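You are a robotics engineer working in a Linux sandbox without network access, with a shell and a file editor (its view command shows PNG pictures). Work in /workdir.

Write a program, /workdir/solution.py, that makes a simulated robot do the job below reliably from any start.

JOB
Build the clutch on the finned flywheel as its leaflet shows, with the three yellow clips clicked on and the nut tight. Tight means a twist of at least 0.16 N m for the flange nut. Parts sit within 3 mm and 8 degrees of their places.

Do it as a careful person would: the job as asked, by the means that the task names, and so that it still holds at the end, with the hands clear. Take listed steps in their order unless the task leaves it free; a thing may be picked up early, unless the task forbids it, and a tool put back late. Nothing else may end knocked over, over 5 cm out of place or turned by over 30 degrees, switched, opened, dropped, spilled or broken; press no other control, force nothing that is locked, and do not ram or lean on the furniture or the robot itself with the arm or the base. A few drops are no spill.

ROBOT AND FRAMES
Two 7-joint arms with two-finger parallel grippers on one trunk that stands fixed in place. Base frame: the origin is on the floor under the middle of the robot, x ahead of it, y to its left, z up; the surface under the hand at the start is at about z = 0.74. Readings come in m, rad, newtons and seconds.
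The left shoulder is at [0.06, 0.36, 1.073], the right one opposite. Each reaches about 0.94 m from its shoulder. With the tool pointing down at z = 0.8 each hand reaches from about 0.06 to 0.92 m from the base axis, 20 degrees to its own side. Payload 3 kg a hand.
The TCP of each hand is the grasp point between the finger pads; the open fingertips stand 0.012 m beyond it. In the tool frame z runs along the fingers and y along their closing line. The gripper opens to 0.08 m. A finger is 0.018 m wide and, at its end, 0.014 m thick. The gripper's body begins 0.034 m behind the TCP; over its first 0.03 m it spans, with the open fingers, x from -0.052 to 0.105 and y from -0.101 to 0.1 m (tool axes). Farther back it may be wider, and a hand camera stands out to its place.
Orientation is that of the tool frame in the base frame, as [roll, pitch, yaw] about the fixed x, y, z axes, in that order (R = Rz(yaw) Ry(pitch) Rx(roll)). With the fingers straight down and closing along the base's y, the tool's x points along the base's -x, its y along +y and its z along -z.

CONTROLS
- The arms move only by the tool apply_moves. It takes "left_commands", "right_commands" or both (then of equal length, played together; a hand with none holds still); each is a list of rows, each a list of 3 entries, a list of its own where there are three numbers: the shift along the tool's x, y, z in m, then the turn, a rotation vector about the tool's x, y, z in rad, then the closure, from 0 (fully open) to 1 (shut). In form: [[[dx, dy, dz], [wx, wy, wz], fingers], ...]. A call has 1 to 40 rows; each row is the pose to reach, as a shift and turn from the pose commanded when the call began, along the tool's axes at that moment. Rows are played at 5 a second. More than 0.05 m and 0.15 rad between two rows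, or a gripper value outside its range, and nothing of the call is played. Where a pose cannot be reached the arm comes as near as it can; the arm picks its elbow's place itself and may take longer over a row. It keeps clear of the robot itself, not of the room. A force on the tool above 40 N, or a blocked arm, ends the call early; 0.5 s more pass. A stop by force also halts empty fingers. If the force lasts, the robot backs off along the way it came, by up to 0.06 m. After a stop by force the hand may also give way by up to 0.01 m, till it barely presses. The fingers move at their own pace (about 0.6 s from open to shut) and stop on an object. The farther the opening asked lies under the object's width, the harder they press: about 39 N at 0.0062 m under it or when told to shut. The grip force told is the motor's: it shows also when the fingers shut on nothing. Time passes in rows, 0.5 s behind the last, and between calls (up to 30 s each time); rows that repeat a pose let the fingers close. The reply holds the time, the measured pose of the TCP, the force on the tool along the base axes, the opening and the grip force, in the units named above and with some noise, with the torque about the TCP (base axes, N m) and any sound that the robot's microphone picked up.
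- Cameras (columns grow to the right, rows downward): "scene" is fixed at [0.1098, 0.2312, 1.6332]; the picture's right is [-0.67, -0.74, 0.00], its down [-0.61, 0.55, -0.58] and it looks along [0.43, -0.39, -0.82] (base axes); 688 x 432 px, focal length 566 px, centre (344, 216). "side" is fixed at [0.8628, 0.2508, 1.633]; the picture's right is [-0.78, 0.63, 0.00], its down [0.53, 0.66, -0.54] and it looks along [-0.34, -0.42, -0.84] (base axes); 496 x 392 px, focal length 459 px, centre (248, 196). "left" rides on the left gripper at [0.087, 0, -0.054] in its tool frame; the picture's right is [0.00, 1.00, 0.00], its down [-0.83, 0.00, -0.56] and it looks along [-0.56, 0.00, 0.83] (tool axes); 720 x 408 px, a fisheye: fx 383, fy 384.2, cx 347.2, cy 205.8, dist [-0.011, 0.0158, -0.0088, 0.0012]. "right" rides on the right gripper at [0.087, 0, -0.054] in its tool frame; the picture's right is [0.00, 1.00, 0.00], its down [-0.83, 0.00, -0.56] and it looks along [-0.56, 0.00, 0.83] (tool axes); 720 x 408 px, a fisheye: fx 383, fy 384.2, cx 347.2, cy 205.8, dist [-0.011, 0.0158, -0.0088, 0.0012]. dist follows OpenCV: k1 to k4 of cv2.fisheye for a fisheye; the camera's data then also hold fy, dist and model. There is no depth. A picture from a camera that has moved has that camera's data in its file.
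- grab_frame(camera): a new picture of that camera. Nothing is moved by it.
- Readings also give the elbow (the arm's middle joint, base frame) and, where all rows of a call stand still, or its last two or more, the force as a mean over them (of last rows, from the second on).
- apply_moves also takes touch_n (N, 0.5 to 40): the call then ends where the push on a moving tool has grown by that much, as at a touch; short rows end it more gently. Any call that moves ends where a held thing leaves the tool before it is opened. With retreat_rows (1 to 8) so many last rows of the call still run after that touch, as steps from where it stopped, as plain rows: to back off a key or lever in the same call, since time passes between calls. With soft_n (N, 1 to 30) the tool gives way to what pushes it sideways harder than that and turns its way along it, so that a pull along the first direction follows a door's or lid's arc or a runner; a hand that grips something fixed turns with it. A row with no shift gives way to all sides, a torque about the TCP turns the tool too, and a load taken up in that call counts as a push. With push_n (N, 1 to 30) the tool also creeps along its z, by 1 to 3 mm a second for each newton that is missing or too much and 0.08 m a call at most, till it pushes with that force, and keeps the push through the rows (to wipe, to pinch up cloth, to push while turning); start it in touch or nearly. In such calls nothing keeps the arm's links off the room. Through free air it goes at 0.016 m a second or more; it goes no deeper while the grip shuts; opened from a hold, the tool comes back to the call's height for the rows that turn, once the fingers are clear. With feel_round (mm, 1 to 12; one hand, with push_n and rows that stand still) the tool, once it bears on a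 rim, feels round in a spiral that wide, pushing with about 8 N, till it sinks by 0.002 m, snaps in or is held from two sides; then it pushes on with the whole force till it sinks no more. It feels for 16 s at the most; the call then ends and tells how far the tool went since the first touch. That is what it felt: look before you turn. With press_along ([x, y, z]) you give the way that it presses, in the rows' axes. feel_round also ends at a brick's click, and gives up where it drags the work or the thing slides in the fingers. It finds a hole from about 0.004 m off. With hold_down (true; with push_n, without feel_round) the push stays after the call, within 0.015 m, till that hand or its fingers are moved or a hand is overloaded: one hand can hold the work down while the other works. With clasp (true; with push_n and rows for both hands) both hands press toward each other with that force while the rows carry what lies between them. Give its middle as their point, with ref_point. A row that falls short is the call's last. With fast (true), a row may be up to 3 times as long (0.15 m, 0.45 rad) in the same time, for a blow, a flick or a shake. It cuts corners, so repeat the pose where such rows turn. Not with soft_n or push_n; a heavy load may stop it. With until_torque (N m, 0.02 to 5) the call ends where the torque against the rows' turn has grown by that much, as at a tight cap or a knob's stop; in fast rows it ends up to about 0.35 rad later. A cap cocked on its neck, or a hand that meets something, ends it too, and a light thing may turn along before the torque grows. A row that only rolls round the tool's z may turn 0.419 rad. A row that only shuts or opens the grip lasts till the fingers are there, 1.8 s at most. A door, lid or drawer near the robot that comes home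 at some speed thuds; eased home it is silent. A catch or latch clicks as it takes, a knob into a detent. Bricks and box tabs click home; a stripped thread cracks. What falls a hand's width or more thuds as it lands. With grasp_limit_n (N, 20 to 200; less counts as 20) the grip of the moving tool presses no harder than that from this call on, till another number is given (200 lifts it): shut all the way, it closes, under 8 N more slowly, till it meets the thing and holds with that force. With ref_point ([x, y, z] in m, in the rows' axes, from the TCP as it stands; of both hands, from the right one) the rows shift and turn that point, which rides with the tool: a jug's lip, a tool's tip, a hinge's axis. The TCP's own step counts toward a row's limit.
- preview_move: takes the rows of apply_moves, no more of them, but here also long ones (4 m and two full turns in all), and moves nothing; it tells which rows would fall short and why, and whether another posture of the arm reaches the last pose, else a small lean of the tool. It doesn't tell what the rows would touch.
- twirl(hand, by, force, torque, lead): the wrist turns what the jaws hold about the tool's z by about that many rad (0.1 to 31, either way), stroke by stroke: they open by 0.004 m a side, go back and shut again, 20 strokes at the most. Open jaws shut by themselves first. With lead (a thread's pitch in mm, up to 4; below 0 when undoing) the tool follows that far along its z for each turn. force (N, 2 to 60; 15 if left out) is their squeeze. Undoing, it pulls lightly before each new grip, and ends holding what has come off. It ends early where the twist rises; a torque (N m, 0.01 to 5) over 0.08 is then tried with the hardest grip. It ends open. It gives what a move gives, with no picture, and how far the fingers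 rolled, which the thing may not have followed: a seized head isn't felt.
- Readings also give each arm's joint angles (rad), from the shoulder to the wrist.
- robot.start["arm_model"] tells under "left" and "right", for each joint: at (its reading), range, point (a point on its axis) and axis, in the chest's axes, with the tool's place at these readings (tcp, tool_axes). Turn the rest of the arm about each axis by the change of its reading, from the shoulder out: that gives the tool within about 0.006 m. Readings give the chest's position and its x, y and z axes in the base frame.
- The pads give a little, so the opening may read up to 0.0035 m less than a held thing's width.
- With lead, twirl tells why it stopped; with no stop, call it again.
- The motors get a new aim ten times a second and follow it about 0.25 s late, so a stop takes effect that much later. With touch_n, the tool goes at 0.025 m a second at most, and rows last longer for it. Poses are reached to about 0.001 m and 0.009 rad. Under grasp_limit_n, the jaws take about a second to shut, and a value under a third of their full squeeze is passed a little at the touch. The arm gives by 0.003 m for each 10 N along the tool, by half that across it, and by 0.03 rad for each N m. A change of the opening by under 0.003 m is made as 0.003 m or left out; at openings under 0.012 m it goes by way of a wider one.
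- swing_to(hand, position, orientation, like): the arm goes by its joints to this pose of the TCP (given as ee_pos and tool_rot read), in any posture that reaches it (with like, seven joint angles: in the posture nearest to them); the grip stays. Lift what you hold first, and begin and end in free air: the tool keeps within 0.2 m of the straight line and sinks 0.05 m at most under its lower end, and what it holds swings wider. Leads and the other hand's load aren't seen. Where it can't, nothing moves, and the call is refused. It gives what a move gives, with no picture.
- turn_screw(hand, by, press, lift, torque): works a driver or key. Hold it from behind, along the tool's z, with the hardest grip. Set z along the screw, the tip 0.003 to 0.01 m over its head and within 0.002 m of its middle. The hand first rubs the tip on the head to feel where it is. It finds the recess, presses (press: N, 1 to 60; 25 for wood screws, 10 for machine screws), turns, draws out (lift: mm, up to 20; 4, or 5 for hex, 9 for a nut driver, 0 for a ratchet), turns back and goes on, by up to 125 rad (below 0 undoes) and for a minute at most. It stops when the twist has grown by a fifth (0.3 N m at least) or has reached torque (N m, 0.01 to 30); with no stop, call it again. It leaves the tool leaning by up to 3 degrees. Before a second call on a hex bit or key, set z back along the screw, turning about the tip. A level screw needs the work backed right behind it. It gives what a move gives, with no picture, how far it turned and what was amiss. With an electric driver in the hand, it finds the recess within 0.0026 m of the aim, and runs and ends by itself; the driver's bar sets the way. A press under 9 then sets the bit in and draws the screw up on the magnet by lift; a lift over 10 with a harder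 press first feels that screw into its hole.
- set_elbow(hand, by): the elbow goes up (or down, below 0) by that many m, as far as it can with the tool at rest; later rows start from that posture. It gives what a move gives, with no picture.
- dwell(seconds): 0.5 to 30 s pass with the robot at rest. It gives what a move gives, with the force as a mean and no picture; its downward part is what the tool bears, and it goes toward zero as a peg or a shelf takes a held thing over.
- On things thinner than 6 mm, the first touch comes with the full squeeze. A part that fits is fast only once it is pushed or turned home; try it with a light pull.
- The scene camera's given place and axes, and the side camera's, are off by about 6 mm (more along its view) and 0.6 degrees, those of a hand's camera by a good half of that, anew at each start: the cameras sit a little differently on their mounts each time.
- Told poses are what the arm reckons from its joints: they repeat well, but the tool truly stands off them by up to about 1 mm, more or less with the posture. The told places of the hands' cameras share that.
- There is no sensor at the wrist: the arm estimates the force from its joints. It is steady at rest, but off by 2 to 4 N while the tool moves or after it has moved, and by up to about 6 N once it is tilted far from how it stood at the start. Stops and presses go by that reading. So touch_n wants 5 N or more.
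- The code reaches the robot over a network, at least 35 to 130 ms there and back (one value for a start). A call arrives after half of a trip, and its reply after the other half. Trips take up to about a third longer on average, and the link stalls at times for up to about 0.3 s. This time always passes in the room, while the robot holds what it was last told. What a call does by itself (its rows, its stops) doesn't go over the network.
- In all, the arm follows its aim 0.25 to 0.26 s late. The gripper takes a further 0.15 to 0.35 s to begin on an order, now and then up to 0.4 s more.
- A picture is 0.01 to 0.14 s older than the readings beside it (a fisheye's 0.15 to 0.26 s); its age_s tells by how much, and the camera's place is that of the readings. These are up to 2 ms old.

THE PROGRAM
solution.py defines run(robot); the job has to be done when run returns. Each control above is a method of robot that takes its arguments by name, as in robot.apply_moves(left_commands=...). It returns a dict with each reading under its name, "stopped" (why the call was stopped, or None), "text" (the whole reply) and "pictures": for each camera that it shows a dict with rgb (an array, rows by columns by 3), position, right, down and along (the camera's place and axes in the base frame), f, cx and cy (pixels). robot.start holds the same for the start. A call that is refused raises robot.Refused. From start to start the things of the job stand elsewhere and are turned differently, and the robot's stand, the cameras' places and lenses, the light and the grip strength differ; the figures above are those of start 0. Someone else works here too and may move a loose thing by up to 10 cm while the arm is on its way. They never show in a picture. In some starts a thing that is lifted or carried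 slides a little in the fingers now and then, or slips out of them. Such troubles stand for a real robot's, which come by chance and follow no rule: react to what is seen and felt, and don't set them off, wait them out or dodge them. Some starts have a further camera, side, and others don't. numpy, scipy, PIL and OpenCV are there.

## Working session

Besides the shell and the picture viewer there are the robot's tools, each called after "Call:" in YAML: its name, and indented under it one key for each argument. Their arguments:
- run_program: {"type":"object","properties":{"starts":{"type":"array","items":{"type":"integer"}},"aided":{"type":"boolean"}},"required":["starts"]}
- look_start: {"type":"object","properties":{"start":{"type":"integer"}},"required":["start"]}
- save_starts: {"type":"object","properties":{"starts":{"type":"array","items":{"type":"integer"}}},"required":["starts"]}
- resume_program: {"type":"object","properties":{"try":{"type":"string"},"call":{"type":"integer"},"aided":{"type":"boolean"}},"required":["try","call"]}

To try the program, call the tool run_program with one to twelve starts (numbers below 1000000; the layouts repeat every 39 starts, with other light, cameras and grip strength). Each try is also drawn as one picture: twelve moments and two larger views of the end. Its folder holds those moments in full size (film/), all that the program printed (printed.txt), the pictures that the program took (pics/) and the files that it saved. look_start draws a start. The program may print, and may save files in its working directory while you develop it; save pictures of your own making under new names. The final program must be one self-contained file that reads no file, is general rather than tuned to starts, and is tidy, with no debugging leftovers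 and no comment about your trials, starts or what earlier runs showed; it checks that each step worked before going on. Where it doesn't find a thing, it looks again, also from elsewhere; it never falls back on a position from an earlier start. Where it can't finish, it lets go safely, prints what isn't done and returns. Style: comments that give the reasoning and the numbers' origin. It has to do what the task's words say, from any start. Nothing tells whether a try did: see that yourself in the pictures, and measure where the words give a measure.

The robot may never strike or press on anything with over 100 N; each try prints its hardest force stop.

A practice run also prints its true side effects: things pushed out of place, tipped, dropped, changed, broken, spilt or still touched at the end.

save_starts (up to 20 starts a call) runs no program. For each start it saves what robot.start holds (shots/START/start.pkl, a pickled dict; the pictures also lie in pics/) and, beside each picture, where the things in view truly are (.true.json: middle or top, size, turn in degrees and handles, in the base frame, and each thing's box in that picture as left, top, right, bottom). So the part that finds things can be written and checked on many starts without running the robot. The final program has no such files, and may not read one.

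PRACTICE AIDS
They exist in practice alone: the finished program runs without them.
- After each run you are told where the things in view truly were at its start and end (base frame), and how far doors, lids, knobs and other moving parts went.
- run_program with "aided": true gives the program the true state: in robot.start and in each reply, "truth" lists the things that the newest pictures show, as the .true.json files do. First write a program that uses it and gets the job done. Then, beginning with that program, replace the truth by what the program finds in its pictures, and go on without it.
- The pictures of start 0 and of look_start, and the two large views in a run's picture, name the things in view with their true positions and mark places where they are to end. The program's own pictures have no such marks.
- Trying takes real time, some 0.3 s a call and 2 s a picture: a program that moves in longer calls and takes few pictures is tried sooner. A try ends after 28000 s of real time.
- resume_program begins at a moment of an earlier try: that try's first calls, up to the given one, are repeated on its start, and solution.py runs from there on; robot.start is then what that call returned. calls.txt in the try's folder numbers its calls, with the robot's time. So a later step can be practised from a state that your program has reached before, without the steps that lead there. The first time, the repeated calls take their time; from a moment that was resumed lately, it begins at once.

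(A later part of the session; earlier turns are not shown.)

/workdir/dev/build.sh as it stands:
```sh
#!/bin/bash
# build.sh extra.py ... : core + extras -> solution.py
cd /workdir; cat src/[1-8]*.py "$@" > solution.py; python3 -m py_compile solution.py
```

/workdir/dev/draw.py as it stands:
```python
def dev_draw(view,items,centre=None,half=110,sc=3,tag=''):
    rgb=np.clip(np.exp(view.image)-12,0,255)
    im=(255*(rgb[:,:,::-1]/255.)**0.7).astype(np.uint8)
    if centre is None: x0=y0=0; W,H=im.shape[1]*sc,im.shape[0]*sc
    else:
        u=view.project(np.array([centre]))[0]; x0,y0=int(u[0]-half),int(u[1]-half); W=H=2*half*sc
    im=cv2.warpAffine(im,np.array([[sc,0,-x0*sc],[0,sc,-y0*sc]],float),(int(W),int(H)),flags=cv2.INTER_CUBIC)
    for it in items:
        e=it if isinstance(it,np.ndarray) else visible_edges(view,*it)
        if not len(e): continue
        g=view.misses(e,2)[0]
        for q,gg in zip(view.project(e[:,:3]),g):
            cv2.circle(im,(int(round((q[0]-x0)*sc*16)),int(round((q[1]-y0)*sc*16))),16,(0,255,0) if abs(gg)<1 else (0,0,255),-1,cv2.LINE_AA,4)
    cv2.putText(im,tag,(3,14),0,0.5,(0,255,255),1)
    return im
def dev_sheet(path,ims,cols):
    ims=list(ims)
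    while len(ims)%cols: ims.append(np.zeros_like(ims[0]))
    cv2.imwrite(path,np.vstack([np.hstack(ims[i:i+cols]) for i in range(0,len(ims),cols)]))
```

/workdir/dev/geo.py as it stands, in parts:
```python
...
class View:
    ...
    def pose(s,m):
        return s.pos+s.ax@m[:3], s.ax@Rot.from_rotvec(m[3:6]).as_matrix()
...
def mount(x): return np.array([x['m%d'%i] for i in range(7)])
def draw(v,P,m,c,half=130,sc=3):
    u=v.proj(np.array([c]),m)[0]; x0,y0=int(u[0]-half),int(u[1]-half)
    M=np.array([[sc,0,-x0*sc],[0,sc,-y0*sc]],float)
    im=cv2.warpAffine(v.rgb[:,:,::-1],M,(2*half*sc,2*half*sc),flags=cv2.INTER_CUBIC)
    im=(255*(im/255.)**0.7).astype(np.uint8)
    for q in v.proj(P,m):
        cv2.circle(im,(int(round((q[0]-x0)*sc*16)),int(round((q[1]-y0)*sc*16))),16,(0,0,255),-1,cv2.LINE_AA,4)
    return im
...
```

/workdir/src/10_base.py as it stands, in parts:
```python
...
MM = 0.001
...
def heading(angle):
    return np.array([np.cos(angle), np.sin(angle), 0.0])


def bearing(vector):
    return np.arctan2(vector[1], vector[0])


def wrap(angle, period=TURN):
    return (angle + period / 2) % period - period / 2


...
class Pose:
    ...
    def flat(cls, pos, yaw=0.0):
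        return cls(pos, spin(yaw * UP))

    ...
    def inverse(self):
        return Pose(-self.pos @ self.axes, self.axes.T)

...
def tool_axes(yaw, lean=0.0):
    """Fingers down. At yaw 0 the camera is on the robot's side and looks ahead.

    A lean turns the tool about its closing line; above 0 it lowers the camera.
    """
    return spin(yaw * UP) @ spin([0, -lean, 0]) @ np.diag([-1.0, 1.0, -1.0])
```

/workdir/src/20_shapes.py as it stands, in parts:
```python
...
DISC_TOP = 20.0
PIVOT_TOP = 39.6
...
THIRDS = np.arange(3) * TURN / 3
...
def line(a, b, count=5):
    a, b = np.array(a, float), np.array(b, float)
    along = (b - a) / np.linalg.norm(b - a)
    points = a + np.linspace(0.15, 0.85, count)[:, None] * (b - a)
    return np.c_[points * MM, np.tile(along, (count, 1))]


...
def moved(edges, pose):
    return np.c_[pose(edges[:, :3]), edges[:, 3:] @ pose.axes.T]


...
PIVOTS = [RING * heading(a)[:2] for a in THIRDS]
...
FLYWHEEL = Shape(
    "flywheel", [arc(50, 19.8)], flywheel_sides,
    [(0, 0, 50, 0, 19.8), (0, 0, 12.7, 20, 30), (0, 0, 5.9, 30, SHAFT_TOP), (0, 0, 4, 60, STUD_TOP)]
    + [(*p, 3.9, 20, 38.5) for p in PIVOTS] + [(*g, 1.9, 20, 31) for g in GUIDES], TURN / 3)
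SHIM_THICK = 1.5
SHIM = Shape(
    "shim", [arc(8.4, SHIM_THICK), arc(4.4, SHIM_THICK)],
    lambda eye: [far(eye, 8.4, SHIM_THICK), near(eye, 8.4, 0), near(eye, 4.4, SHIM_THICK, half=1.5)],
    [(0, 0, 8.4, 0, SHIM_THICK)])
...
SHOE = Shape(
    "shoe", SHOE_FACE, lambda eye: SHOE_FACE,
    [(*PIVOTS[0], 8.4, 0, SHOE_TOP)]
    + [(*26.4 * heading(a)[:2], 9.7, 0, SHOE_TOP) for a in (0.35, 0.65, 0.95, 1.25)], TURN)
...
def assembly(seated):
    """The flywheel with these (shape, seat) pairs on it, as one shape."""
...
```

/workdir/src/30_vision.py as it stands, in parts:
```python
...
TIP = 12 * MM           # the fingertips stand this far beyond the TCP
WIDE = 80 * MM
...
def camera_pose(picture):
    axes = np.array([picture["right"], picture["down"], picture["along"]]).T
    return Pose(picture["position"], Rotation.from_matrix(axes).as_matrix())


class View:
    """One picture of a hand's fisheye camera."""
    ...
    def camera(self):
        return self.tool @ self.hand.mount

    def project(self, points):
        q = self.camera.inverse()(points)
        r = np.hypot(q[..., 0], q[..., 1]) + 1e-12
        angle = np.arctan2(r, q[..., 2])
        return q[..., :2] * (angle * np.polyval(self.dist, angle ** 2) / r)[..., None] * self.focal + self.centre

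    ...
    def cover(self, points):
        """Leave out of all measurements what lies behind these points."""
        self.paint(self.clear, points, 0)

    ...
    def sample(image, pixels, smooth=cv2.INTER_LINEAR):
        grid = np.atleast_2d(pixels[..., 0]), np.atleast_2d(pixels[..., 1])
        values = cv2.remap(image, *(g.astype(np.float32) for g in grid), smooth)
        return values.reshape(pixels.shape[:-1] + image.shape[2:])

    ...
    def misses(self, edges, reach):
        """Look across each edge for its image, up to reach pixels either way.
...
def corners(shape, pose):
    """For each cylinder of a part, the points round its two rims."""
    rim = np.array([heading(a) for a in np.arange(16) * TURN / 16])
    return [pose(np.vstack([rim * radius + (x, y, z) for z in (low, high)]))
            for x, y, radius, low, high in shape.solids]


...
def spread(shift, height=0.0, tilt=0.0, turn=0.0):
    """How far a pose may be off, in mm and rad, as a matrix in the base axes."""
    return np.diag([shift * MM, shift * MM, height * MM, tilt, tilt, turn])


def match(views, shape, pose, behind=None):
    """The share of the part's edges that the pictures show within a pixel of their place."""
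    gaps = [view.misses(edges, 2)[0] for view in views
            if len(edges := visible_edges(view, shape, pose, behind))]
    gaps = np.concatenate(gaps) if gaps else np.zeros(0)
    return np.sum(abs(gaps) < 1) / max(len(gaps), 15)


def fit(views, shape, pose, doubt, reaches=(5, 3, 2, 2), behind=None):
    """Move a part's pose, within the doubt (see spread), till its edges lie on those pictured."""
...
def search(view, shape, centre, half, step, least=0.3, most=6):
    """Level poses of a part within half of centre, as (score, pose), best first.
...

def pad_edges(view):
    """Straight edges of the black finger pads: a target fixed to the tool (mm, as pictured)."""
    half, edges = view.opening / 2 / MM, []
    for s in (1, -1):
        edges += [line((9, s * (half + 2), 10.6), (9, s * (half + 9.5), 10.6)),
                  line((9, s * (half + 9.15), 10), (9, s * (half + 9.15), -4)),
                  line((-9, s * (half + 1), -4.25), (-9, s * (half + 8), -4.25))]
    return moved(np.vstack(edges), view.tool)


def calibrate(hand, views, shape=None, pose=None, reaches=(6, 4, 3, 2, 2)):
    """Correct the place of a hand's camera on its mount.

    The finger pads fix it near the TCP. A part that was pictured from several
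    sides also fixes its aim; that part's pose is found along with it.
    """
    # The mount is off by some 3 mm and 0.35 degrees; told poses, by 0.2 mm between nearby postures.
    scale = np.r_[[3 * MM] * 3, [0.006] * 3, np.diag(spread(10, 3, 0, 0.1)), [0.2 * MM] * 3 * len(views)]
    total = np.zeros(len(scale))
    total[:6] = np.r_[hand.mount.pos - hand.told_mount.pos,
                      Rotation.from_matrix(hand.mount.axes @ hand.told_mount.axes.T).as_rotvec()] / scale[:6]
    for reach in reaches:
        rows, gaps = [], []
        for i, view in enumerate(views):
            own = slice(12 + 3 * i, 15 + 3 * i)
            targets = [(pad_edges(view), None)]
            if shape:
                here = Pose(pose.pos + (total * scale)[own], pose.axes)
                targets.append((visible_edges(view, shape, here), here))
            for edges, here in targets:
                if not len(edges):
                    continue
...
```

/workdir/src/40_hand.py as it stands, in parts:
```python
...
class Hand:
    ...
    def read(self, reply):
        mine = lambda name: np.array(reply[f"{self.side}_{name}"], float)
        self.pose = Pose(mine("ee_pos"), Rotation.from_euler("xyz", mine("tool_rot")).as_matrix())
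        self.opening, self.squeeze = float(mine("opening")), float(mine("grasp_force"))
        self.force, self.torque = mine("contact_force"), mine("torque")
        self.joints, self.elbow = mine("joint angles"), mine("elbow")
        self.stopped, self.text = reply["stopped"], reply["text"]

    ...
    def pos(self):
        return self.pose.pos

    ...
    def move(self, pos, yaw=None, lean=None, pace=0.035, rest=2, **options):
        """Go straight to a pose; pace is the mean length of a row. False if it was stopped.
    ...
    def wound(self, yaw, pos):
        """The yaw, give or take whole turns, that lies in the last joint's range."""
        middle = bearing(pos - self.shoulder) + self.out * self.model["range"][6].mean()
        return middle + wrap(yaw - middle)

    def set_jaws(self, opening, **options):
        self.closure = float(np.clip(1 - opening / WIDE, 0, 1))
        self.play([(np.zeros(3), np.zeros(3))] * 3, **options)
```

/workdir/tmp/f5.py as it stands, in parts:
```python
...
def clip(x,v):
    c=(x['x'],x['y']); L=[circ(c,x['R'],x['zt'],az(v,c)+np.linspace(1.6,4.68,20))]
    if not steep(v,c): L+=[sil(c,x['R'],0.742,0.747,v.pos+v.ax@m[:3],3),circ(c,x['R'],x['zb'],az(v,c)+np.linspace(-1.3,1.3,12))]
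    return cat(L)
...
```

Call:
run_program:
  starts: [0]
  aided: true

```text
start 0: the program ran to its end; ended at 84 s after 69 calls; force stops 9, the hardest at 59 N; side effects: none; picture: runs/006_start0/film.png
truly, at the start (base frame, m): finned flywheel middle [0.431, -0.136, 0.776], turned -100.0 degrees; copper shim middle [0.595, 0.086, 0.756], turned -90.0 degrees; clutch shoe middle [0.563, -0.233, 0.746], turned -167.0 degrees; copper shim middle [0.591, 0.052, 0.751], turned -98.0 degrees; clutch shoe middle [0.666, -0.113, 0.746], turned 10.0 degrees; copper shim middle [0.594, 0.01, 0.747], turned -93.0 degrees; clutch shoe middle [0.465, 0.036, 0.746], turned -29.0 degrees; bronze bush middle [0.549, -0.318, 0.756], turned -179.0 degrees; clutch drum middle [0.708, -0.422, 0.76], turned -175.0 degrees; pivot clip middle [0.72, -0.232, 0.744], turned 33.0 degrees; pivot clip middle [0.783, -0.221, 0.744], turned 154.0 degrees; pivot clip middle [0.535, -0.074, 0.744], turned 118.0 degrees; flange nut middle [0.691, -0.046, 0.747], turned 120.0 degrees; valve cap middle [0.595, 0.281, 0.751], turned -90.0 degrees; valve cap middle [0.595, 0.353, 0.751], turned -90.0 degrees; inlet strainer middle [0.68, 0.32, 0.766], turned -90.0 degrees
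truly, at the end (base frame, m): finned flywheel middle [0.431, -0.136, 0.776], turned -100.0 degrees; copper shim middle [0.447, -0.138, 0.767], turned -115.0 degrees; clutch shoe middle [0.563, -0.233, 0.746], turned -167.0 degrees; copper shim middle [0.59, 0.053, 0.747], turned -105.0 degrees; clutch shoe middle [0.666, -0.113, 0.746], turned 10.0 degrees; copper shim middle [0.594, 0.01, 0.747], turned -93.0 degrees; clutch shoe middle [0.465, 0.036, 0.746], turned -29.0 degrees; bronze bush middle [0.549, -0.318, 0.756], turned -179.0 degrees; clutch drum middle [0.708, -0.422, 0.76], turned -175.0 degrees; pivot clip middle [0.72, -0.232, 0.744], turned 33.0 degrees; pivot clip middle [0.783, -0.221, 0.744], turned 154.0 degrees; pivot clip middle [0.535, -0.074, 0.744], turned 118.0 degrees; flange nut middle [0.691, -0.046, 0.747], turned 120.0 degrees; valve cap middle [0.595, 0.281, 0.751], turned -90.0 degrees; inlet strainer middle [0.68, 0.32, 0.766], turned -90.0 degrees; clutch leaflet middle [0.911, -0.118, 0.873], turned -90.0 degrees
 23.8 sq 0 [ 0.1 -0.1  0. ] [0.09 0.07 0.09] None []
seated [25.3  0.1 21.7] 0.3076923076923077
[(np.float64(0.72), array([0.5968, 0.012 , 0.746 ]))]
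shim [0.59696487 0.0139359  0.74376365] 0.027169934464849176 0.6410256410256411
   exact [ 0.4  0.2 -0.1] -> [ 0.3  0.2 -0.1]
   exact [ 0.3  0.2 -0.1] -> [-0.5 -0.4 -0. ]
   exact [-0.5 -0.4 -0. ] -> [ 0.2  0.2 -0.1]
touch [597.   15.9 752.5] open 29.9 sq 0 [ 0.2 -0.4  2.7] [0.12 0.26 0.15] None []
closed [595.1  16.1 752.4] open 25.9 sq 39 [-4.5 -1.7  2.8] [ 0.01 -0.34 -0.01] None []
at grip [ 2.35 -1.67  9.26] 0.48717948717948717
lifted [595.1  16.1 752.5] open 25.9 sq 39 [ 4.3  2.  -2.8] [0.16 0.25 0.1 ] stopped in row 4 (right hand): the force on the tool passed its limit at 54 N (the readings are from after the stop); the commanded pose is now the measured one []
held [ 2.22 -1.6   9.37] 0.025953118304095423 0.48717948717948717
held [ 3.1  -1.98  9.5 ] 0.03521906429225862 0.5384615384615384
fw [ 0.43104414 -0.13622583  0.73804589] -8.68739507533224 0.0
   exact [-175.  -125.    36.9] -> [-175.  -124.8   36.8]
   exact [-175.  -124.8   36.8] -> [-174.9 -124.8   36.8]
   exact [-174.9 -124.8   36.8] -> [-174.9 -124.7   36.7]
on pin [594.9  14.9 753.6] open 25.9 sq 39 [-1.4 -0.1  0.1] [0.18 0.03 0.14] stopped in row 3 (right hand): the force on the tool changed by as much as was asked; the commanded pose now lies on the row's line, as far along as the tool got []
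[175.  124.6 -33.6]
released [594.9  14.9 753.6] open 25.9 sq 20 [-1.6  0.6 -0.4] [ 0.09 -0.13  0.08] None []
seated [-12.7  22.   20. ] 0.0
t: 84.3
left_ee_pos: [0.3996, 0.4195, 1.0798]
left_tool_rot: [3.142, 0.0, 3.141]
left_contact_force: [-0.3, 0.6, 0.0]
left_torque: [-0.01, 0.04, 0.12]
left_opening: 0.0799
left_grasp_force: 0.2
left_joint angles: [0.01, -0.661, -0.166, 2.658, -0.112, 1.141, -0.075]
left_elbow: [-0.0699, 0.375, 1.3719]
right_ee_pos: [0.5959, 0.0146, 0.8247]
right_tool_rot: [3.142, 0.058, -1.571]
right_contact_force: [1.0, 1.8, 0.0]
right_torque: [-0.15, 0.22, 0.07]
right_opening: 0.0241
right_grasp_force: 0.0
right_joint angles: [0.099, 0.735, 0.543, 1.808, -0.48, 0.705, -0.682]
right_elbow: [0.3189, -0.291, 1.26]
right joints allow a turn about the tool's z of: [3.491, -3.316]
chest position: [0.0001, 0.0001, 1.0729]
chest axes: [[1.0, 0.0, -0.0001], [0.0, 1.0, 0.0], [0.0001, 0.0, 1.0]]
stops so far: 9, the hardest at 59 N
stopped in row 2 (right hand): the held thing left the tool; the commanded pose is now the measured one
```

```bash
cd /workdir; r=runs/006_start0; head -32 $r/printed.txt | cut -c1-260; cat > dev/load.py <<'E'
import pickle,glob,sys,os
for f in sorted(glob.glob('/workdir/src/[1-8]*.py'))+['/workdir/dev/draw.py']: exec(compile(open(f).read(),f,'exec'))
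np.set_printoptions(suppress=True,linewidth=200,precision=4)
class FakeHand:
    def __init__(s,d): s.told_mount=s.mount=Pose(*d['told']); s.opening=d['opening']; s.side=d['side']
def load_views(pattern,hands=None):
    hands={} if hands is None else hands; out=[]
    for f in sorted(glob.glob(pattern)):
        d=pickle.load(open(f,'rb')); h=hands.setdefault(d['side'],FakeHand(d)); h.opening=d['opening']
        if 'mount' in d and not hasattr(h,'own'): h.mount=Pose(*d['mount'])
        v=View(h,d['pic']); v.name=os.path.basename(f)[:-4]; v.d=d; out.append(v)
    return out
E
cat > tmp/a.py <<'E'
exec(open('dev/load.py').read())
V=load_views('runs/006_start0/v*.pkl'); h=V[0].hand
calibrate(h,V[:1],reaches=(14,10,6,4,2)); fw=calibrate(h,V[:5],FLYWHEEL,Pose.flat((0.431,-0.136,.74),np.radians(-10)))
ims=[dev_draw(v,[(FLYWHEEL,fw),pad_edges(v)],sc=1,tag=v.name)[100:,130:590] for v in V[5:17]]
dev_sheet('tmp/m.png',ims,4)
E
python3 tmp/a.py
```

```text
[-1.17  0.8   2.45]
[-1.97  0.49  1.  ] [ 0.43104414 -0.13622583  0.73804589] -8.68739507533224 0.22762951334379905
[-0.084  0.091  0.637  2.637 -0.136  0.44  -1.923] [ 0.159  -0.3192  1.382 ]
[-0.084  0.091  0.635  2.637 -0.136  0.44  -1.922] [ 0.159  -0.3192  1.382 ] [ 0.4183 -0.128   0.8601] t: 20.4
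left_ee_pos: [0.3994, 0.4194, 1.0798]
left_tool_rot: [3.142, 0.0, 3.141]
left_contact_force: [-0.1, 0.7, 0.9]
left_torque: [-0.07, -0.11, -0.04]
left_opening: 0.0799
left_grasp_force: 0.1
left
[(np.float64(0.93), array([0.5958, 0.0832, 0.755 ]))]
shim [0.59895185 0.08289137 0.75179628] 0.005238140046268163 0.8717948717948718
down [598.9  82.9 761.1] open 30.2 sq 0 [ 0.  -1.3  0.1] [0.11 0.   0.19] None []
closed [598.9  83.3 761.2] open 15.8 sq 39 [0.5 0.7 0.2] [0.07 0.05 0.17] None []
at grip [-0.43 -2.69  9.62] 0.9285714285714286
lifted [598.8  82.6 791.7] open 15.8 sq 39 [ 0.3 -0.5 -0.1] [0.09 0.16 0.07] None []
held [-0.46 -2.75  9.66] 0.01534887317525051 0.8571428571428571
held [-0.48 -2.85  9.67] 0.019053863339079873 0.6785714285714286
fw [ 0.43133002 -0.13592629  0.73731433] -9.109647990176205 0.20833333333333334
   exact [-0.4  0.3 -0.4] -> [-0.4  0.3 -0.4]
   exact [-0.4  0.3 -0.4] -> [ 0.  -0.4  0.6]
   exact [ 0.  -0.4  0.6] -> [ 0.2 -0.6 -0.5]
on pin [ 455.2 -137.   785.6] open 15.8 sq 40 [ 1.4 -1.1  2.7] [0.12 0.09 0.13] None []
[ 0.2  0.4 -1. ]
released [ 454.6 -137.5  784.7] open 23.8 sq 0 [ 0.1 -0.1  0. ] [0.09 0.07 0.09] None []
seated [25.3  0.1 21.7] 0.3076923076923077
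[(np.float64(0.72), array([0.5968, 0.012 , 0.746 ]))]
shim [0.59696487 0.0139359  0.74376365] 0.027169934464849176 0.6410256410256411
   exact [ 0.4  0.2 -0.1] -> [ 0.3  0.2 -0.1]
   exact [ 0.3  0.2 -0.1] -> [-0.5 -0.4 -0. ]
   exact [-0.5 -0.4 -0. ] -> [ 0.2  0.2 -0.1]
```

View /workdir/tmp/m.png

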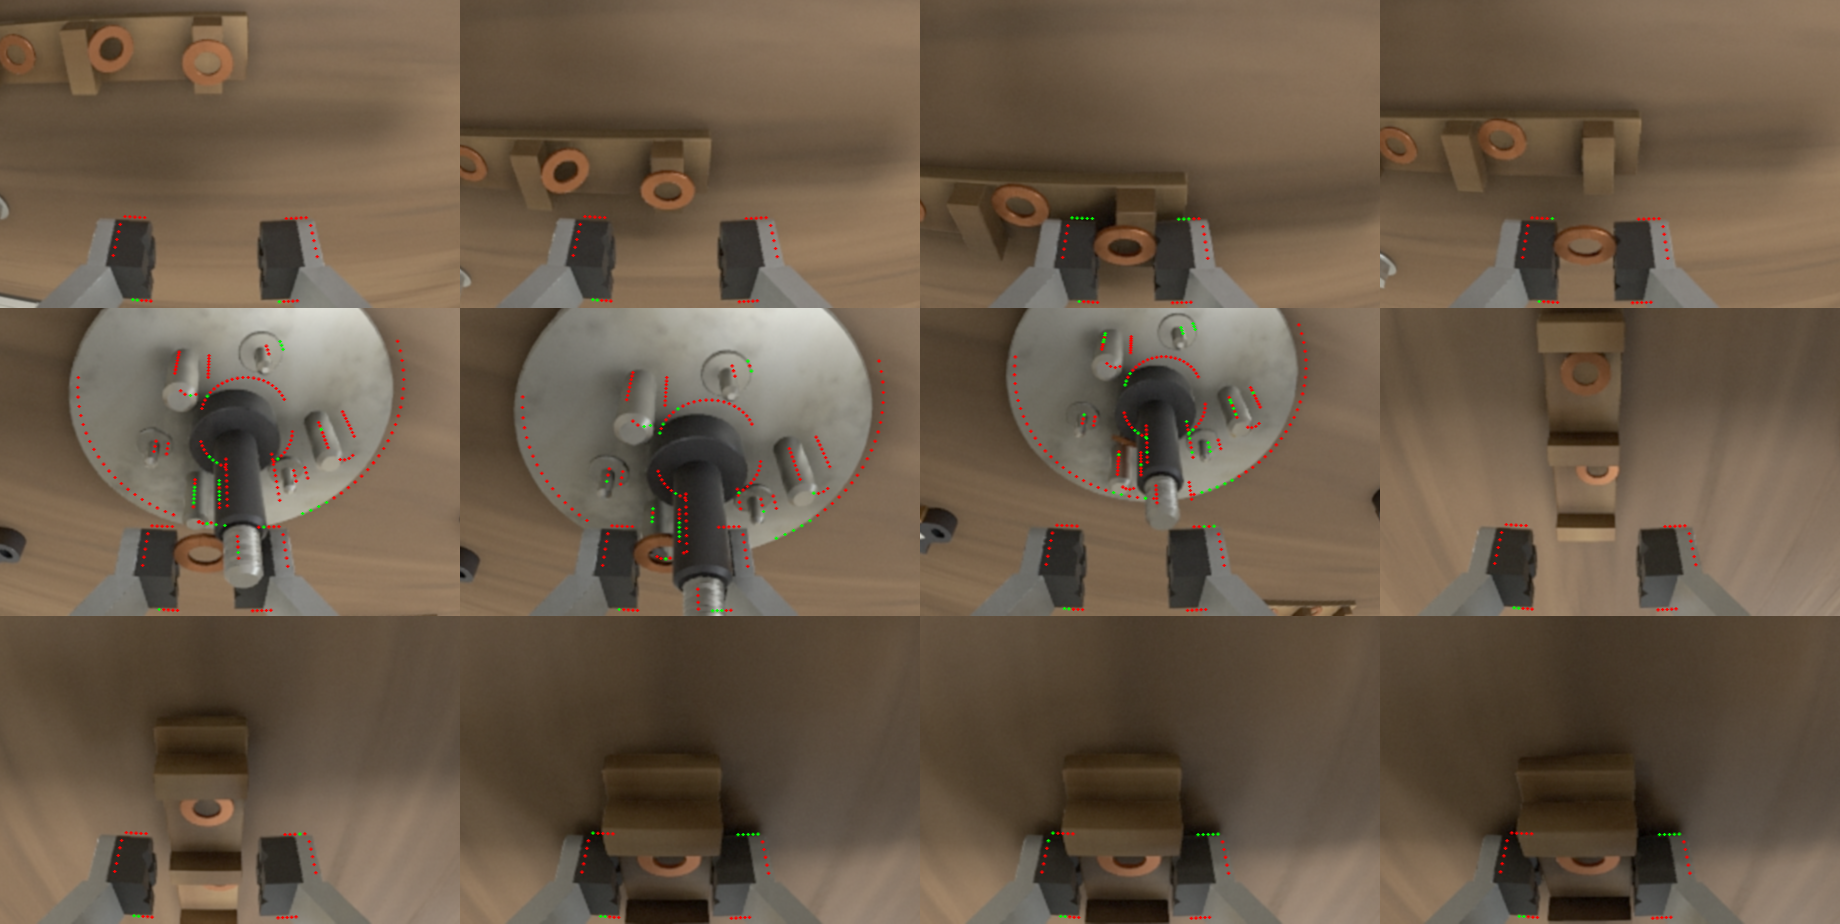

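```bash
cd /workdir; python3 - <<'E'
s=open('src/30_vision.py').read()
a=s.index('def pad_edges(view):'); b=s.index('def calibrate(')
s=s[:a]+'''def pad_edges(view):
    """Straight edges of the black finger pads: a target fixed to the tool (mm, as pictured).

    They run so that the pad lies on the same side of each.
    """
    half, edges = view.opening / 2 / MM, []
    for s in (1, -1):
        ends = [[(9, s * (half + 2), 10.6), (9, s * (half + 9.5), 10.6)],
                [(9, s * (half + 9.15), 10), (9, s * (half + 9.15), -4)],
                [(-9, s * (half + 8), -4.25), (-9, s * (half + 1), -4.25)]]
        edges += [line(*pair[::s], count=7) for pair in ends]
    return moved(np.vstack(edges), view.tool)


def find_pads(hand, view):
    """First correction of a camera's place: of all shifts up to 10 mm, the one that fits the pads."""
    edges = pad_edges(view)
    along = view.project(edges[:, :3] + 1e-4 * edges[:, 3:]) - view.project(edges[:, :3])
    inward = along[:, ::-1] * (-1, 1) / np.linalg.norm(along, axis=1, keepdims=True)
    steps = np.arange(-10, 10.1, 0.5) * MM
    shifts = np.stack(np.meshgrid(steps, steps, steps[::2]), axis=-1).reshape(-1, 3)
    grey, scores = view.image.mean(axis=2), []
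    for some in np.array_split(shifts, 8):
        pixels = view.project(edges[:, :3] - (some @ view.camera.axes.T)[:, None])
        darker = view.sample(grey, pixels - 2 * inward) - view.sample(grey, pixels + 2 * inward)
        scores.append((np.clip(darker, -0.2, 0.4) * (pixels[..., 1] < len(grey) - 3)).sum(axis=1))
    hand.mount = hand.mount @ Pose(shifts[np.concatenate(scores).argmax()])
    calibrate(hand, [view], reaches=(3, 2, 2))


'''+s[b:]
open('src/30_vision.py','w').write(s)
E
cat >> dev/load.py <<'E'
def start_view(s,side):
    d=pickle.load(open(f'/workdir/shots/{s}/start.pkl','rb')); pic=d['pictures'][side]
    tool=Pose(d[side+'_ee_pos'],Rotation.from_euler('xyz',d[side+'_tool_rot']).as_matrix()); m=tool.inverse()@camera_pose(pic)
    return View(FakeHand(dict(told=(m.pos,m.axes),opening=d[side+'_opening'],side=side)),pic)
E
cat > tmp/a.py <<'E'
exec(open('dev/load.py').read())
import time
out=[];ims=[]
for s in range(39):
  for side in('left','right'):
    v=start_view(s,side); h=v.hand; t=time.time(); find_pads(h,v)
    g=v.misses(pad_edges(v),2)[0]; q=np.mean(abs(g)<1)
    out.append(np.r_[(h.mount.pos-h.told_mount.pos)*1000,q,h.told_mount.pos*1000]); ims.append((q,dev_draw(v,[pad_edges(v)],sc=1,tag='')[280:,90:640]))
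out=np.array(out); print(time.time()-t); print(out.mean(0),out.std(0),out.min(0),out.max(0),sep='\n'); print(out[1])
ims.sort(key=lambda a:a[0]); dev_sheet('tmp/m.png',[i[1] for i in ims[:12]],3)
V=load_views('runs/006_start0/v*.pkl'); h=V[0].hand
find_pads(h,V[0]); print((h.mount.pos-h.told_mount.pos)*1000)
fw=calibrate(h,V[:5],FLYWHEEL,Pose.flat((0.431,-0.136,.74),np.radians(-10))); print((h.mount.pos-h.told_mount.pos)*1000,fw.pos,np.degrees(fw.yaw),[round(match([v],FLYWHEEL,fw),2) for v in V[:5]])
E
python3 tmp/a.py
```

```text
0.1298205852508545
[ -0.1868   0.6644   1.5773   0.9808  86.0667  -0.3007 -53.3889]
[2.8444 2.2053 3.4902 0.0488 0.3252 0.1626 0.6905]
[ -8.2517  -5.2851  -9.4656   0.6667  85.4999  -0.6648 -54.3998]
[  6.1419   5.3831   7.6633   1.      87.3001   0.1048 -51.7001]
[  2.6403   3.4143  -0.0652   1.      86.6999  -0.3034 -53.8002]
[2.573  3.4913 0.0286]
[2.5665 3.6259 0.0198] [ 0.431  -0.1361  0.7405] -10.289721590585792 [np.float64(0.73), np.float64(0.73), np.float64(0.83), np.float64(0.81), np.float64(0.81)]
```

View /workdir/tmp/m.png

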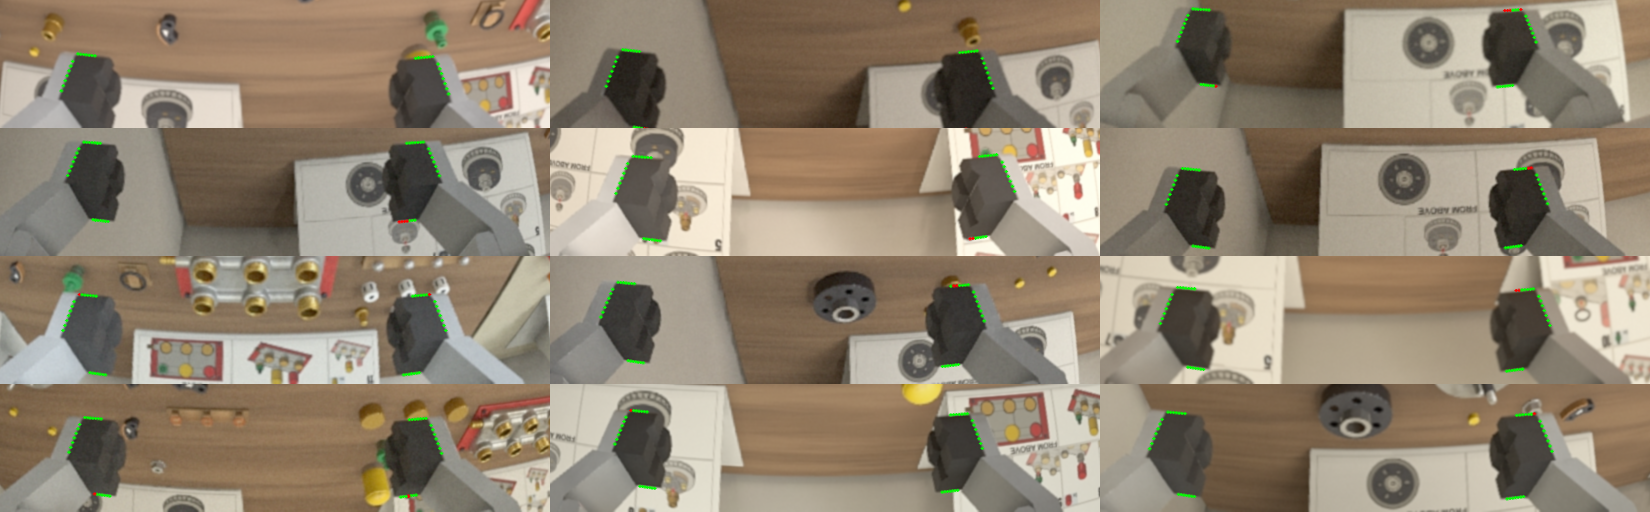

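```bash
cd /workdir; sed -i 's/steps = np.arange(-10, 10.1, 0.5) \* MM/steps = np.arange(-13, 13.1, 0.5) * MM/; s/of all shifts up to 10 mm/of all shifts up to 13 mm/; s/np.array_split(shifts, 8)/np.array_split(shifts, 16)/' src/30_vision.py
cat > dev/explib2.py <<'E'
import pickle
N=[0]
def snap(h,tag):
    pic=h.robot.grab_frame(camera=h.side)["pictures"][h.side]
    pickle.dump(dict(pic=pic,opening=h.opening,told=(h.told_mount.pos,h.told_mount.axes),mount=(h.mount.pos,h.mount.axes),side=h.side,pos=h.pos,axes=h.pose.axes),open(f'v{N[0]:03d}_{tag}.pkl','wb')); N[0]+=1
    return View(h,pic)
def mm(v): return np.round(np.array(v)*1000,1)
KNOWN=('t:','left_','right_','chest','left joints','right joints','stops so far','truth')
def say(h,tag): print(tag,mm(h.pos),'open %.1f sq %.0f'%(h.opening*1000,h.squeeze),h.force,h.torque,[l[:200] for l in h.text.split('\n') if not l.startswith(KNOWN)])
def must(ok,h):
    if not ok: say(h,'ABORT'); raise SystemExit
def exact(h,pos,n=2):
    for i in range(n):
        e=pos-h.pos
        if np.linalg.norm(e[:2])<0.0004: break
        h.move(h.pos+0.7*e,rest=1)
T=0.74
def lift(A): must(A.move(np.array([A.pos[0],A.pos[1],0.85]),pace=0.02,rest=0),A)
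def over(A,p,yaw): must(A.move(np.array([p[0],p[1],0.85]),A.wound(yaw,p),0.0,rest=0),A)
def measure(A,shape,c,yaw,sp,z=0.03):
    over(A,c,yaw); h=shape.height
    A.move(c+[0,0,h+z+0.03]+0.03*heading(yaw)); v1=snap(A,shape.name+'hi')
    A.move(c+[0,0,h+z]); v2=snap(A,shape.name+'lo')
    s=search(v2,shape,c,0.012,0.0004)
    p=fit([v1,v2],shape,s[0][1],sp); print(shape.name,'found',round(s[0][0],2),mm(p(shape.middle)),round(np.degrees(p.yaw),1),round(p.tilt,3),round(match([v1,v2],shape,p),2))
    return p
def grip(A,shape,p,g,yaw,touch=False):
    A.move(g+[0,0,0.012],A.wound(yaw,g)); exact(A,g+[0,0,0.012])
    if touch:
        A.move(g+[0,0,0.002],pace=0.003,rest=0,touch_n=6)
        A.move(g-[0,0,0.004],pace=0.0006,touch_n=5); say(A,'touch')
    else: must(A.move(g,pace=0.004,touch_n=8),A)
    A.set_jaws(0.0); say(A,'closed'); v=snap(A,shape.name+'grip')
    p0=fit([v],shape,p,spread(1.5,0.5,0.01,0.05*bool(shape.period))); held=v.tool.inverse()@p0; print(' at grip',mm(held(shape.middle)),round(match([v],shape,p0),2),'moved',mm(p0.pos-p.pos))
    must(A.move(A.pos+[0,0,0.03],pace=0.008,touch_n=15),A); say(A,'lifted')
    return in_hand(A,shape,held,snap(A,shape.name+'held'))
def in_hand(A,shape,held,v):
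    p1=fit([v],shape,v.tool@held,spread(1,0.5,0.03,0.05*bool(shape.period))); held=v.tool.inverse()@p1; print(' held',mm(held(shape.middle)),round(p1.tilt,3),round(match([v],shape,p1),2))
    return held
def refit(A,shape,held,fw,seated,v):
    for c in corners(shape,v.tool@held): v.cover(c)
    w=assembly(seated); f=fit([v],w,fw,spread(2,0.5,0,0.03)); print(' fw',mm(f.pos),round(np.degrees(f.yaw),1),round(match([v],w,f),2)); return f
def bring(A,shape,held,fw,seated,seat,yaw,entry):
    """ends 3 mm over entry height"""
    lift(A); tgt=fw@seat; yaw=A.wound(yaw,tgt.pos)
    g=tgt.pos-tool_axes(yaw)@held.pos
    over(A,g,yaw)
    A.move(np.array([g[0],g[1],max(0.85,g[2]+entry*MM-seat.pos[2]+0.01)])+0.03*heading(yaw)); v=snap(A,shape.name+'over'); held=in_hand(A,shape,held,v); fw=refit(A,shape,held,fw,seated,v)
    tgt=fw@seat
    if shape is SHOE: yaw+=wrap(tgt.yaw-(Pose(A.pos,tool_axes(yaw))@held).yaw)
    g=tgt.pos-tool_axes(yaw)@held.pos
    top=g+[0,0,entry*MM-seat.pos[2]+0.003]
    A.move(np.array([g[0],g[1],A.pos[2]]),yaw,rest=0); must(A.move(top,pace=0.01,touch_n=8),A); exact(A,top); print(' err',mm(A.pos-top)); snap(A,shape.name+'entry')
    return fw,g
def verify(A,shape,fw,seated,seat):
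    lift(A); A.set_jaws(WIDE); A.move(np.array([fw.pos[0],fw.pos[1],0.85])+0.02*heading(A.yaw)); v=snap(A,shape.name+'after')
    w=assembly(seated); fw=fit([v],assembly(seated+[(shape,seat)]),fw,spread(2,0.5,0,0.03))
    p=fit([v],shape,fw@seat,spread(0.3,3,0,0.05*bool(shape.period)),behind=(w,fw)); q=fw.inverse()@p; print(' SEATED',shape.name,mm(q.pos),round(np.degrees(wrap(q.yaw-seat.yaw)),1),round(match([v],shape,p,(w,fw)),2),'fw',mm(fw.pos),round(np.degrees(fw.yaw),1))
    seated.append((shape,seat)); return fw
def seat_at(k,z): return Pose(np.r_[PIVOTS[k],z]*MM)
def begin(robot):
    np.set_printoptions(suppress=True,linewidth=200)
    L=Hand(robot,'left'); A=Hand(robot,'right')
    return L,A
E
cat > dev/exp4.py <<'E'
def run(robot):
  try:
    L,A=begin(robot)
    L.move(np.array([0.42,0.42,1.08]))
    fw=Pose.flat((0.431,-0.136,T),np.radians(-10))
    A.move(np.array([0.45,-0.14,0.9]))
    vs=[]
    for yaw,z in ((-0.9,0.84),(0,0.9),(0.5,0.84),(1.6,0.84),(2.6,0.86)):
        A.move(np.array([0.431,-0.136,z])+0.015*heading(yaw),yaw); vs.append(snap(A,'cal')); print('tool vs reading',mm(vs[-1].tool.pos-A.pos))
    find_pads(A,vs[0]); fw=calibrate(A,vs,FLYWHEEL,fw); print(A.mount.pos.tolist(),A.mount.axes.tolist(),A.told_mount.pos.tolist(),A.told_mount.axes.tolist(),fw.pos)
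    seated=[]
    for k,(c,yaw,mode,off) in enumerate((((0.595,0.086,0.755),0,'rib',0),((0.594,0.010,0.746),-np.pi/2+2*np.pi*0,'flat',-0.001),((0.591,0.052,0.750),-np.pi/2,'tilt',-0.004))):
        c=np.array(c); A.set_jaws(0.024)
        p=measure(A,SHIM,c,yaw,spread(3,3,0.3))
        g=p.pos+off*heading(yaw)+[0,0,TIP-(0.002 if mode!='flat' else 0)]
        held=grip(A,SHIM,p,g,yaw,mode=='flat')
        if mode=='tilt':
            lift(A); spot=np.array([0.53,0.0,0.0])+[0,-0.02,T+TIP+0.006]; over(A,spot,yaw); A.move(spot,pace=0.01,touch_n=6); say(A,'set down'); snap(A,'tiltdown'); A.set_jaws(0.024); say(A,'open'); lift(A)
            p=measure(A,SHIM,spot*[1,1,0]+[0,0,T],yaw,spread(3,3,0.3)); held=grip(A,SHIM,p,p.pos+[0,0,TIP],yaw,True)
        seat=seat_at(k,DISC_TOP); a=fw.yaw+THIRDS[k]
        fw,g=bring(A,SHIM,held,fw,seated,seat,a+np.pi if k!=1 else a+np.pi-0.3,PIVOT_TOP)
        A.move(np.array([g[0],g[1],T+0.033+TIP]),pace=0.002,touch_n=5); say(A,'on pin'); snap(A,'shimon')
        A.set_jaws(0.024); say(A,'released')
        fw=verify(A,SHIM,fw,seated,seat)
    for k,c in enumerate(((0.563,-0.233),(0.666,-0.113),(0.465,0.036))):
        c=np.array([*c,T]); A.set_jaws(WIDE)
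        p=measure(A,SHOE,c,0,spread(3,1,0,0.1))
        ends=np.array([[*PIVOTS[0],0],[2.9,36.0,0]])*MM; d=ends[1]-ends[0]; d/=np.linalg.norm(d); n=np.array([d[1],-d[0],0])
        mid=(ends[0]-0.0084*d+ends[1])/2+0.003*n; rel=bearing(n)
        seat=Pose.flat((0,0,(DISC_TOP+SHIM_THICK)*MM),THIRDS[k])
        best=max((0,np.pi),key=lambda f:-max(abs(A.wound(q.yaw+rel+f,q.pos)-1.2) for q in(p,fw@seat)))
        yaw=p.yaw+rel+best; A.set_jaws(0.058); over(A,p(mid),yaw)
        A.move(p(mid)+[0,0,0.045]); v=snap(A,'shoeaim'); p2=fit([v],SHOE,p,spread(2,0.3,0,0.05)); print(' refit',mm(p2(mid)-p(mid)),round(match([v],SHOE,p2),2)); p=p2
        held=grip(A,SHOE,p,p(mid)+[0,0,TIP+0.0055],p.yaw+rel+best)
        fw,g=bring(A,SHOE,held,fw,seated,seat,(fw@seat).yaw+rel+best,PIVOT_TOP)
        A.move(np.array([g[0],g[1],T+0.0295+TIP]),pace=0.002,touch_n=6); say(A,'on pin'); snap(A,'shoeon')
        A.set_jaws(A.opening+0.006); say(A,'released')
        fw=verify(A,SHOE,fw,seated,seat)
  except SystemExit: pass
E
dev/build.sh dev/explib2.py dev/exp4.py
```

```text
(no output)
```

Call:
run_program:
  starts: [0]
  aided: true

```text
start 0: the program ran to its end; ended at 299 s after 218 calls; force stops 0; side effects: none; picture: runs/007_start0/film.png
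truly, at the start (base frame, m): finned flywheel middle [0.431, -0.136, 0.776], turned -100.0 degrees; copper shim middle [0.595, 0.086, 0.756], turned -90.0 degrees; clutch shoe middle [0.563, -0.233, 0.746], turned -167.0 degrees; copper shim middle [0.591, 0.052, 0.751], turned -98.0 degrees; clutch shoe middle [0.666, -0.113, 0.746], turned 10.0 degrees; copper shim middle [0.594, 0.01, 0.747], turned -93.0 degrees; clutch shoe middle [0.465, 0.036, 0.746], turned -29.0 degrees; bronze bush middle [0.549, -0.318, 0.756], turned -179.0 degrees; clutch drum middle [0.708, -0.422, 0.76], turned -175.0 degrees; pivot clip middle [0.72, -0.232, 0.744], turned 33.0 degrees; pivot clip middle [0.783, -0.221, 0.744], turned 154.0 degrees; pivot clip middle [0.535, -0.074, 0.744], turned 118.0 degrees; flange nut middle [0.691, -0.046, 0.747], turned 120.0 degrees; valve cap middle [0.595, 0.281, 0.751], turned -90.0 degrees; valve cap middle [0.595, 0.353, 0.751], turned -90.0 degrees; inlet strainer middle [0.68, 0.32, 0.766], turned -90.0 degrees
truly, at the end (base frame, m): finned flywheel middle [0.43, -0.136, 0.776], turned -100.0 degrees; copper shim middle [0.455, -0.141, 0.761], turned 81.0 degrees; clutch shoe middle [0.45, -0.126, 0.768], turned -10.0 degrees; copper shim middle [0.413, -0.155, 0.761], turned 45.0 degrees; clutch shoe middle [0.411, -0.123, 0.768], turned 109.0 degrees; copper shim middle [0.422, -0.112, 0.761], turned -106.0 degrees; clutch shoe middle [0.429, -0.159, 0.768], turned -131.0 degrees; bronze bush middle [0.549, -0.318, 0.756], turned -179.0 degrees; clutch drum middle [0.708, -0.422, 0.76], turned -175.0 degrees; pivot clip middle [0.72, -0.232, 0.744], turned 33.0 degrees; pivot clip middle [0.783, -0.221, 0.744], turned 154.0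 degrees; pivot clip middle [0.535, -0.074, 0.744], turned 118.0 degrees; flange nut middle [0.691, -0.046, 0.747], turned 120.0 degrees; valve cap middle [0.595, 0.425, 0.751], turned -90.0 degrees; valve cap middle [0.595, 0.353, 0.751], turned -90.0 degrees; valve cap middle [0.595, 0.281, 0.751], turned -90.0 degrees
d [-0.5 -0.2 -0.1]
lifted [530.9 -24.8 781.7] open 15.8 sq 39 [-0.8  1.7  0.8] [-0.03 -0.04 -0.14] []
 held [ 0.5 -0.  13. ] 0.007 0.9
 held [ 0.4 -0.  13.1] 0.016 1.0
 fw [ 430.8 -136.   740.1] -10.3 0.87
 err [-0.2 -0.  -0.6]
on pin [ 414.5 -155.3  784.5] open 15.8 sq 39 [-0.6 -0.2  1.3] [ 0.01 -0.01 -0.04] []
released [ 414.6 -155.2  784.7] open 23.8 sq 0 [-0.8 -0.4  0.6] [ 0.06 -0.06 -0.07] []
 SEATED shim [-12.9 -21.7  19.8] 0.0 0.91 fw [ 430.9 -135.8  740.4] -10.4
shoe found 0.92 [ 562.7 -234.1  740.1] -167.4 0.0 0.81
 refit [-0.2 -0.6  0.1] 0.96
closed [ 563.  -236.5  757.4] open 50.8 sq 39 [ 0.  -0.6  0.1] [ 0.26 -0.01  0.02] []
 at grip [-0.7  1.4 17.5] 0.87 moved [ 0.4 -0.2  0.1]
lifted [ 562.8 -236.3  787.5] open 50.8 sq 38 [ 0.1  0.1 -2.5] [ 0.11  0.06 -0.01] []
 held [-1.1  1.4 17.7] 0.016 0.92
 held [-1.3  1.4 17.8] 0.032 0.86
 fw [ 430.5 -135.9  740.5] -10.3 0.86
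 err [ 0.2 -0.   0.4]
on pin [ 452.6 -123.4  781.8] open 50.8 sq 39 [ 0.9  0.9 -1.9] [-0.09  0.22  0.08] []
released [ 452.7 -123.4  781.9] open 56.5 sq 0 [ 1.   0.9 -1.3] [-0.08  0.21  0.07] []
 SEATED shoe [ 0.2  0.  22. ] 0.2 0.9 fw [ 430.1 -136.2  740.5] -10.5
shoe found 0.91 [ 667.6 -112.   738.9] 9.9 0.0 0.88
 refit [-0.1  0.6  0.3] 0.96
closed [ 666.7 -109.4  756.5] open 50.8 sq 39 [-0.1  1.5  0.9] [-0.08  0.05 -0.02] []
 at grip [ 1.5 -1.7 17.6] 0.94 moved [-0.4  0.1 -0.1]
lifted [ 667.2 -109.   786.3] open 50.8 sq 40 [ 0.1  0.5 -1.9] [-0.06  0.1  -0.1 ] []
 held [ 1.5 -1.6 17.6] 0.006 0.93
 held [ 1.6 -1.6 17.5] 0.004 0.92
 fw [ 430.  -135.8  739.7] -10.6 0.84
 err [-0.1 -0.5 -0.1]
on pin [ 408.4 -122.4  781.7] open 50.8 sq 39 [ 0.6  0.9 -0.4] [-0.01  0.17  0.1 ] []
released [ 408.3 -122.4  781.7] open 56.5 sq 0 [-0.1  0.8  0.6] [-0.02  0.06  0.08] []
 SEATED shoe [ 0.1  0.2 21.5] -0.4 0.96 fw [ 429.8 -135.6  740.1] -10.9
shoe found 0.87 [466.5  35.6 739.2] -29.2 0.0 0.96
 refit [-0.9  0.1  0.6] 0.81
closed [466.5  36.8 757.2] open 50.8 sq 39 [-0.3 -0.6 -0.2] [ 0.14 -0.02  0.08] []
 at grip [ 0.2  1.3 17.9] 0.78 moved [ 0.4 -0.3  0.4]
lifted [466.3  37.4 787.2] open 50.8 sq 40 [ 1.5 -1.5 -1.3] [ 0.19  0.26 -0.03] []
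 held [ 0.   1.3 18. ] 0.016 0.84
 held [-0.1  1.4 18. ] 0.02 0.91
 fw [ 430.3 -136.1  740.3] -10.8 0.82
 err [-0.6  0.2 -0. ]
on pin [ 429.8 -160.5  781.2] open 50.8 sq 39 [ 1.1 -0.6 -1.1] [0.15 0.18 0.17] []
released [ 429.8 -160.5  781.3] open 56.5 sq 0 [ 0.9 -0.6 -0.4] [0.16 0.17 0.17] []
 SEATED shoe [-0.1 -0.1 21.9] 0.0 0.9 fw [ 429.8 -136.3  740.6] -11.2
```

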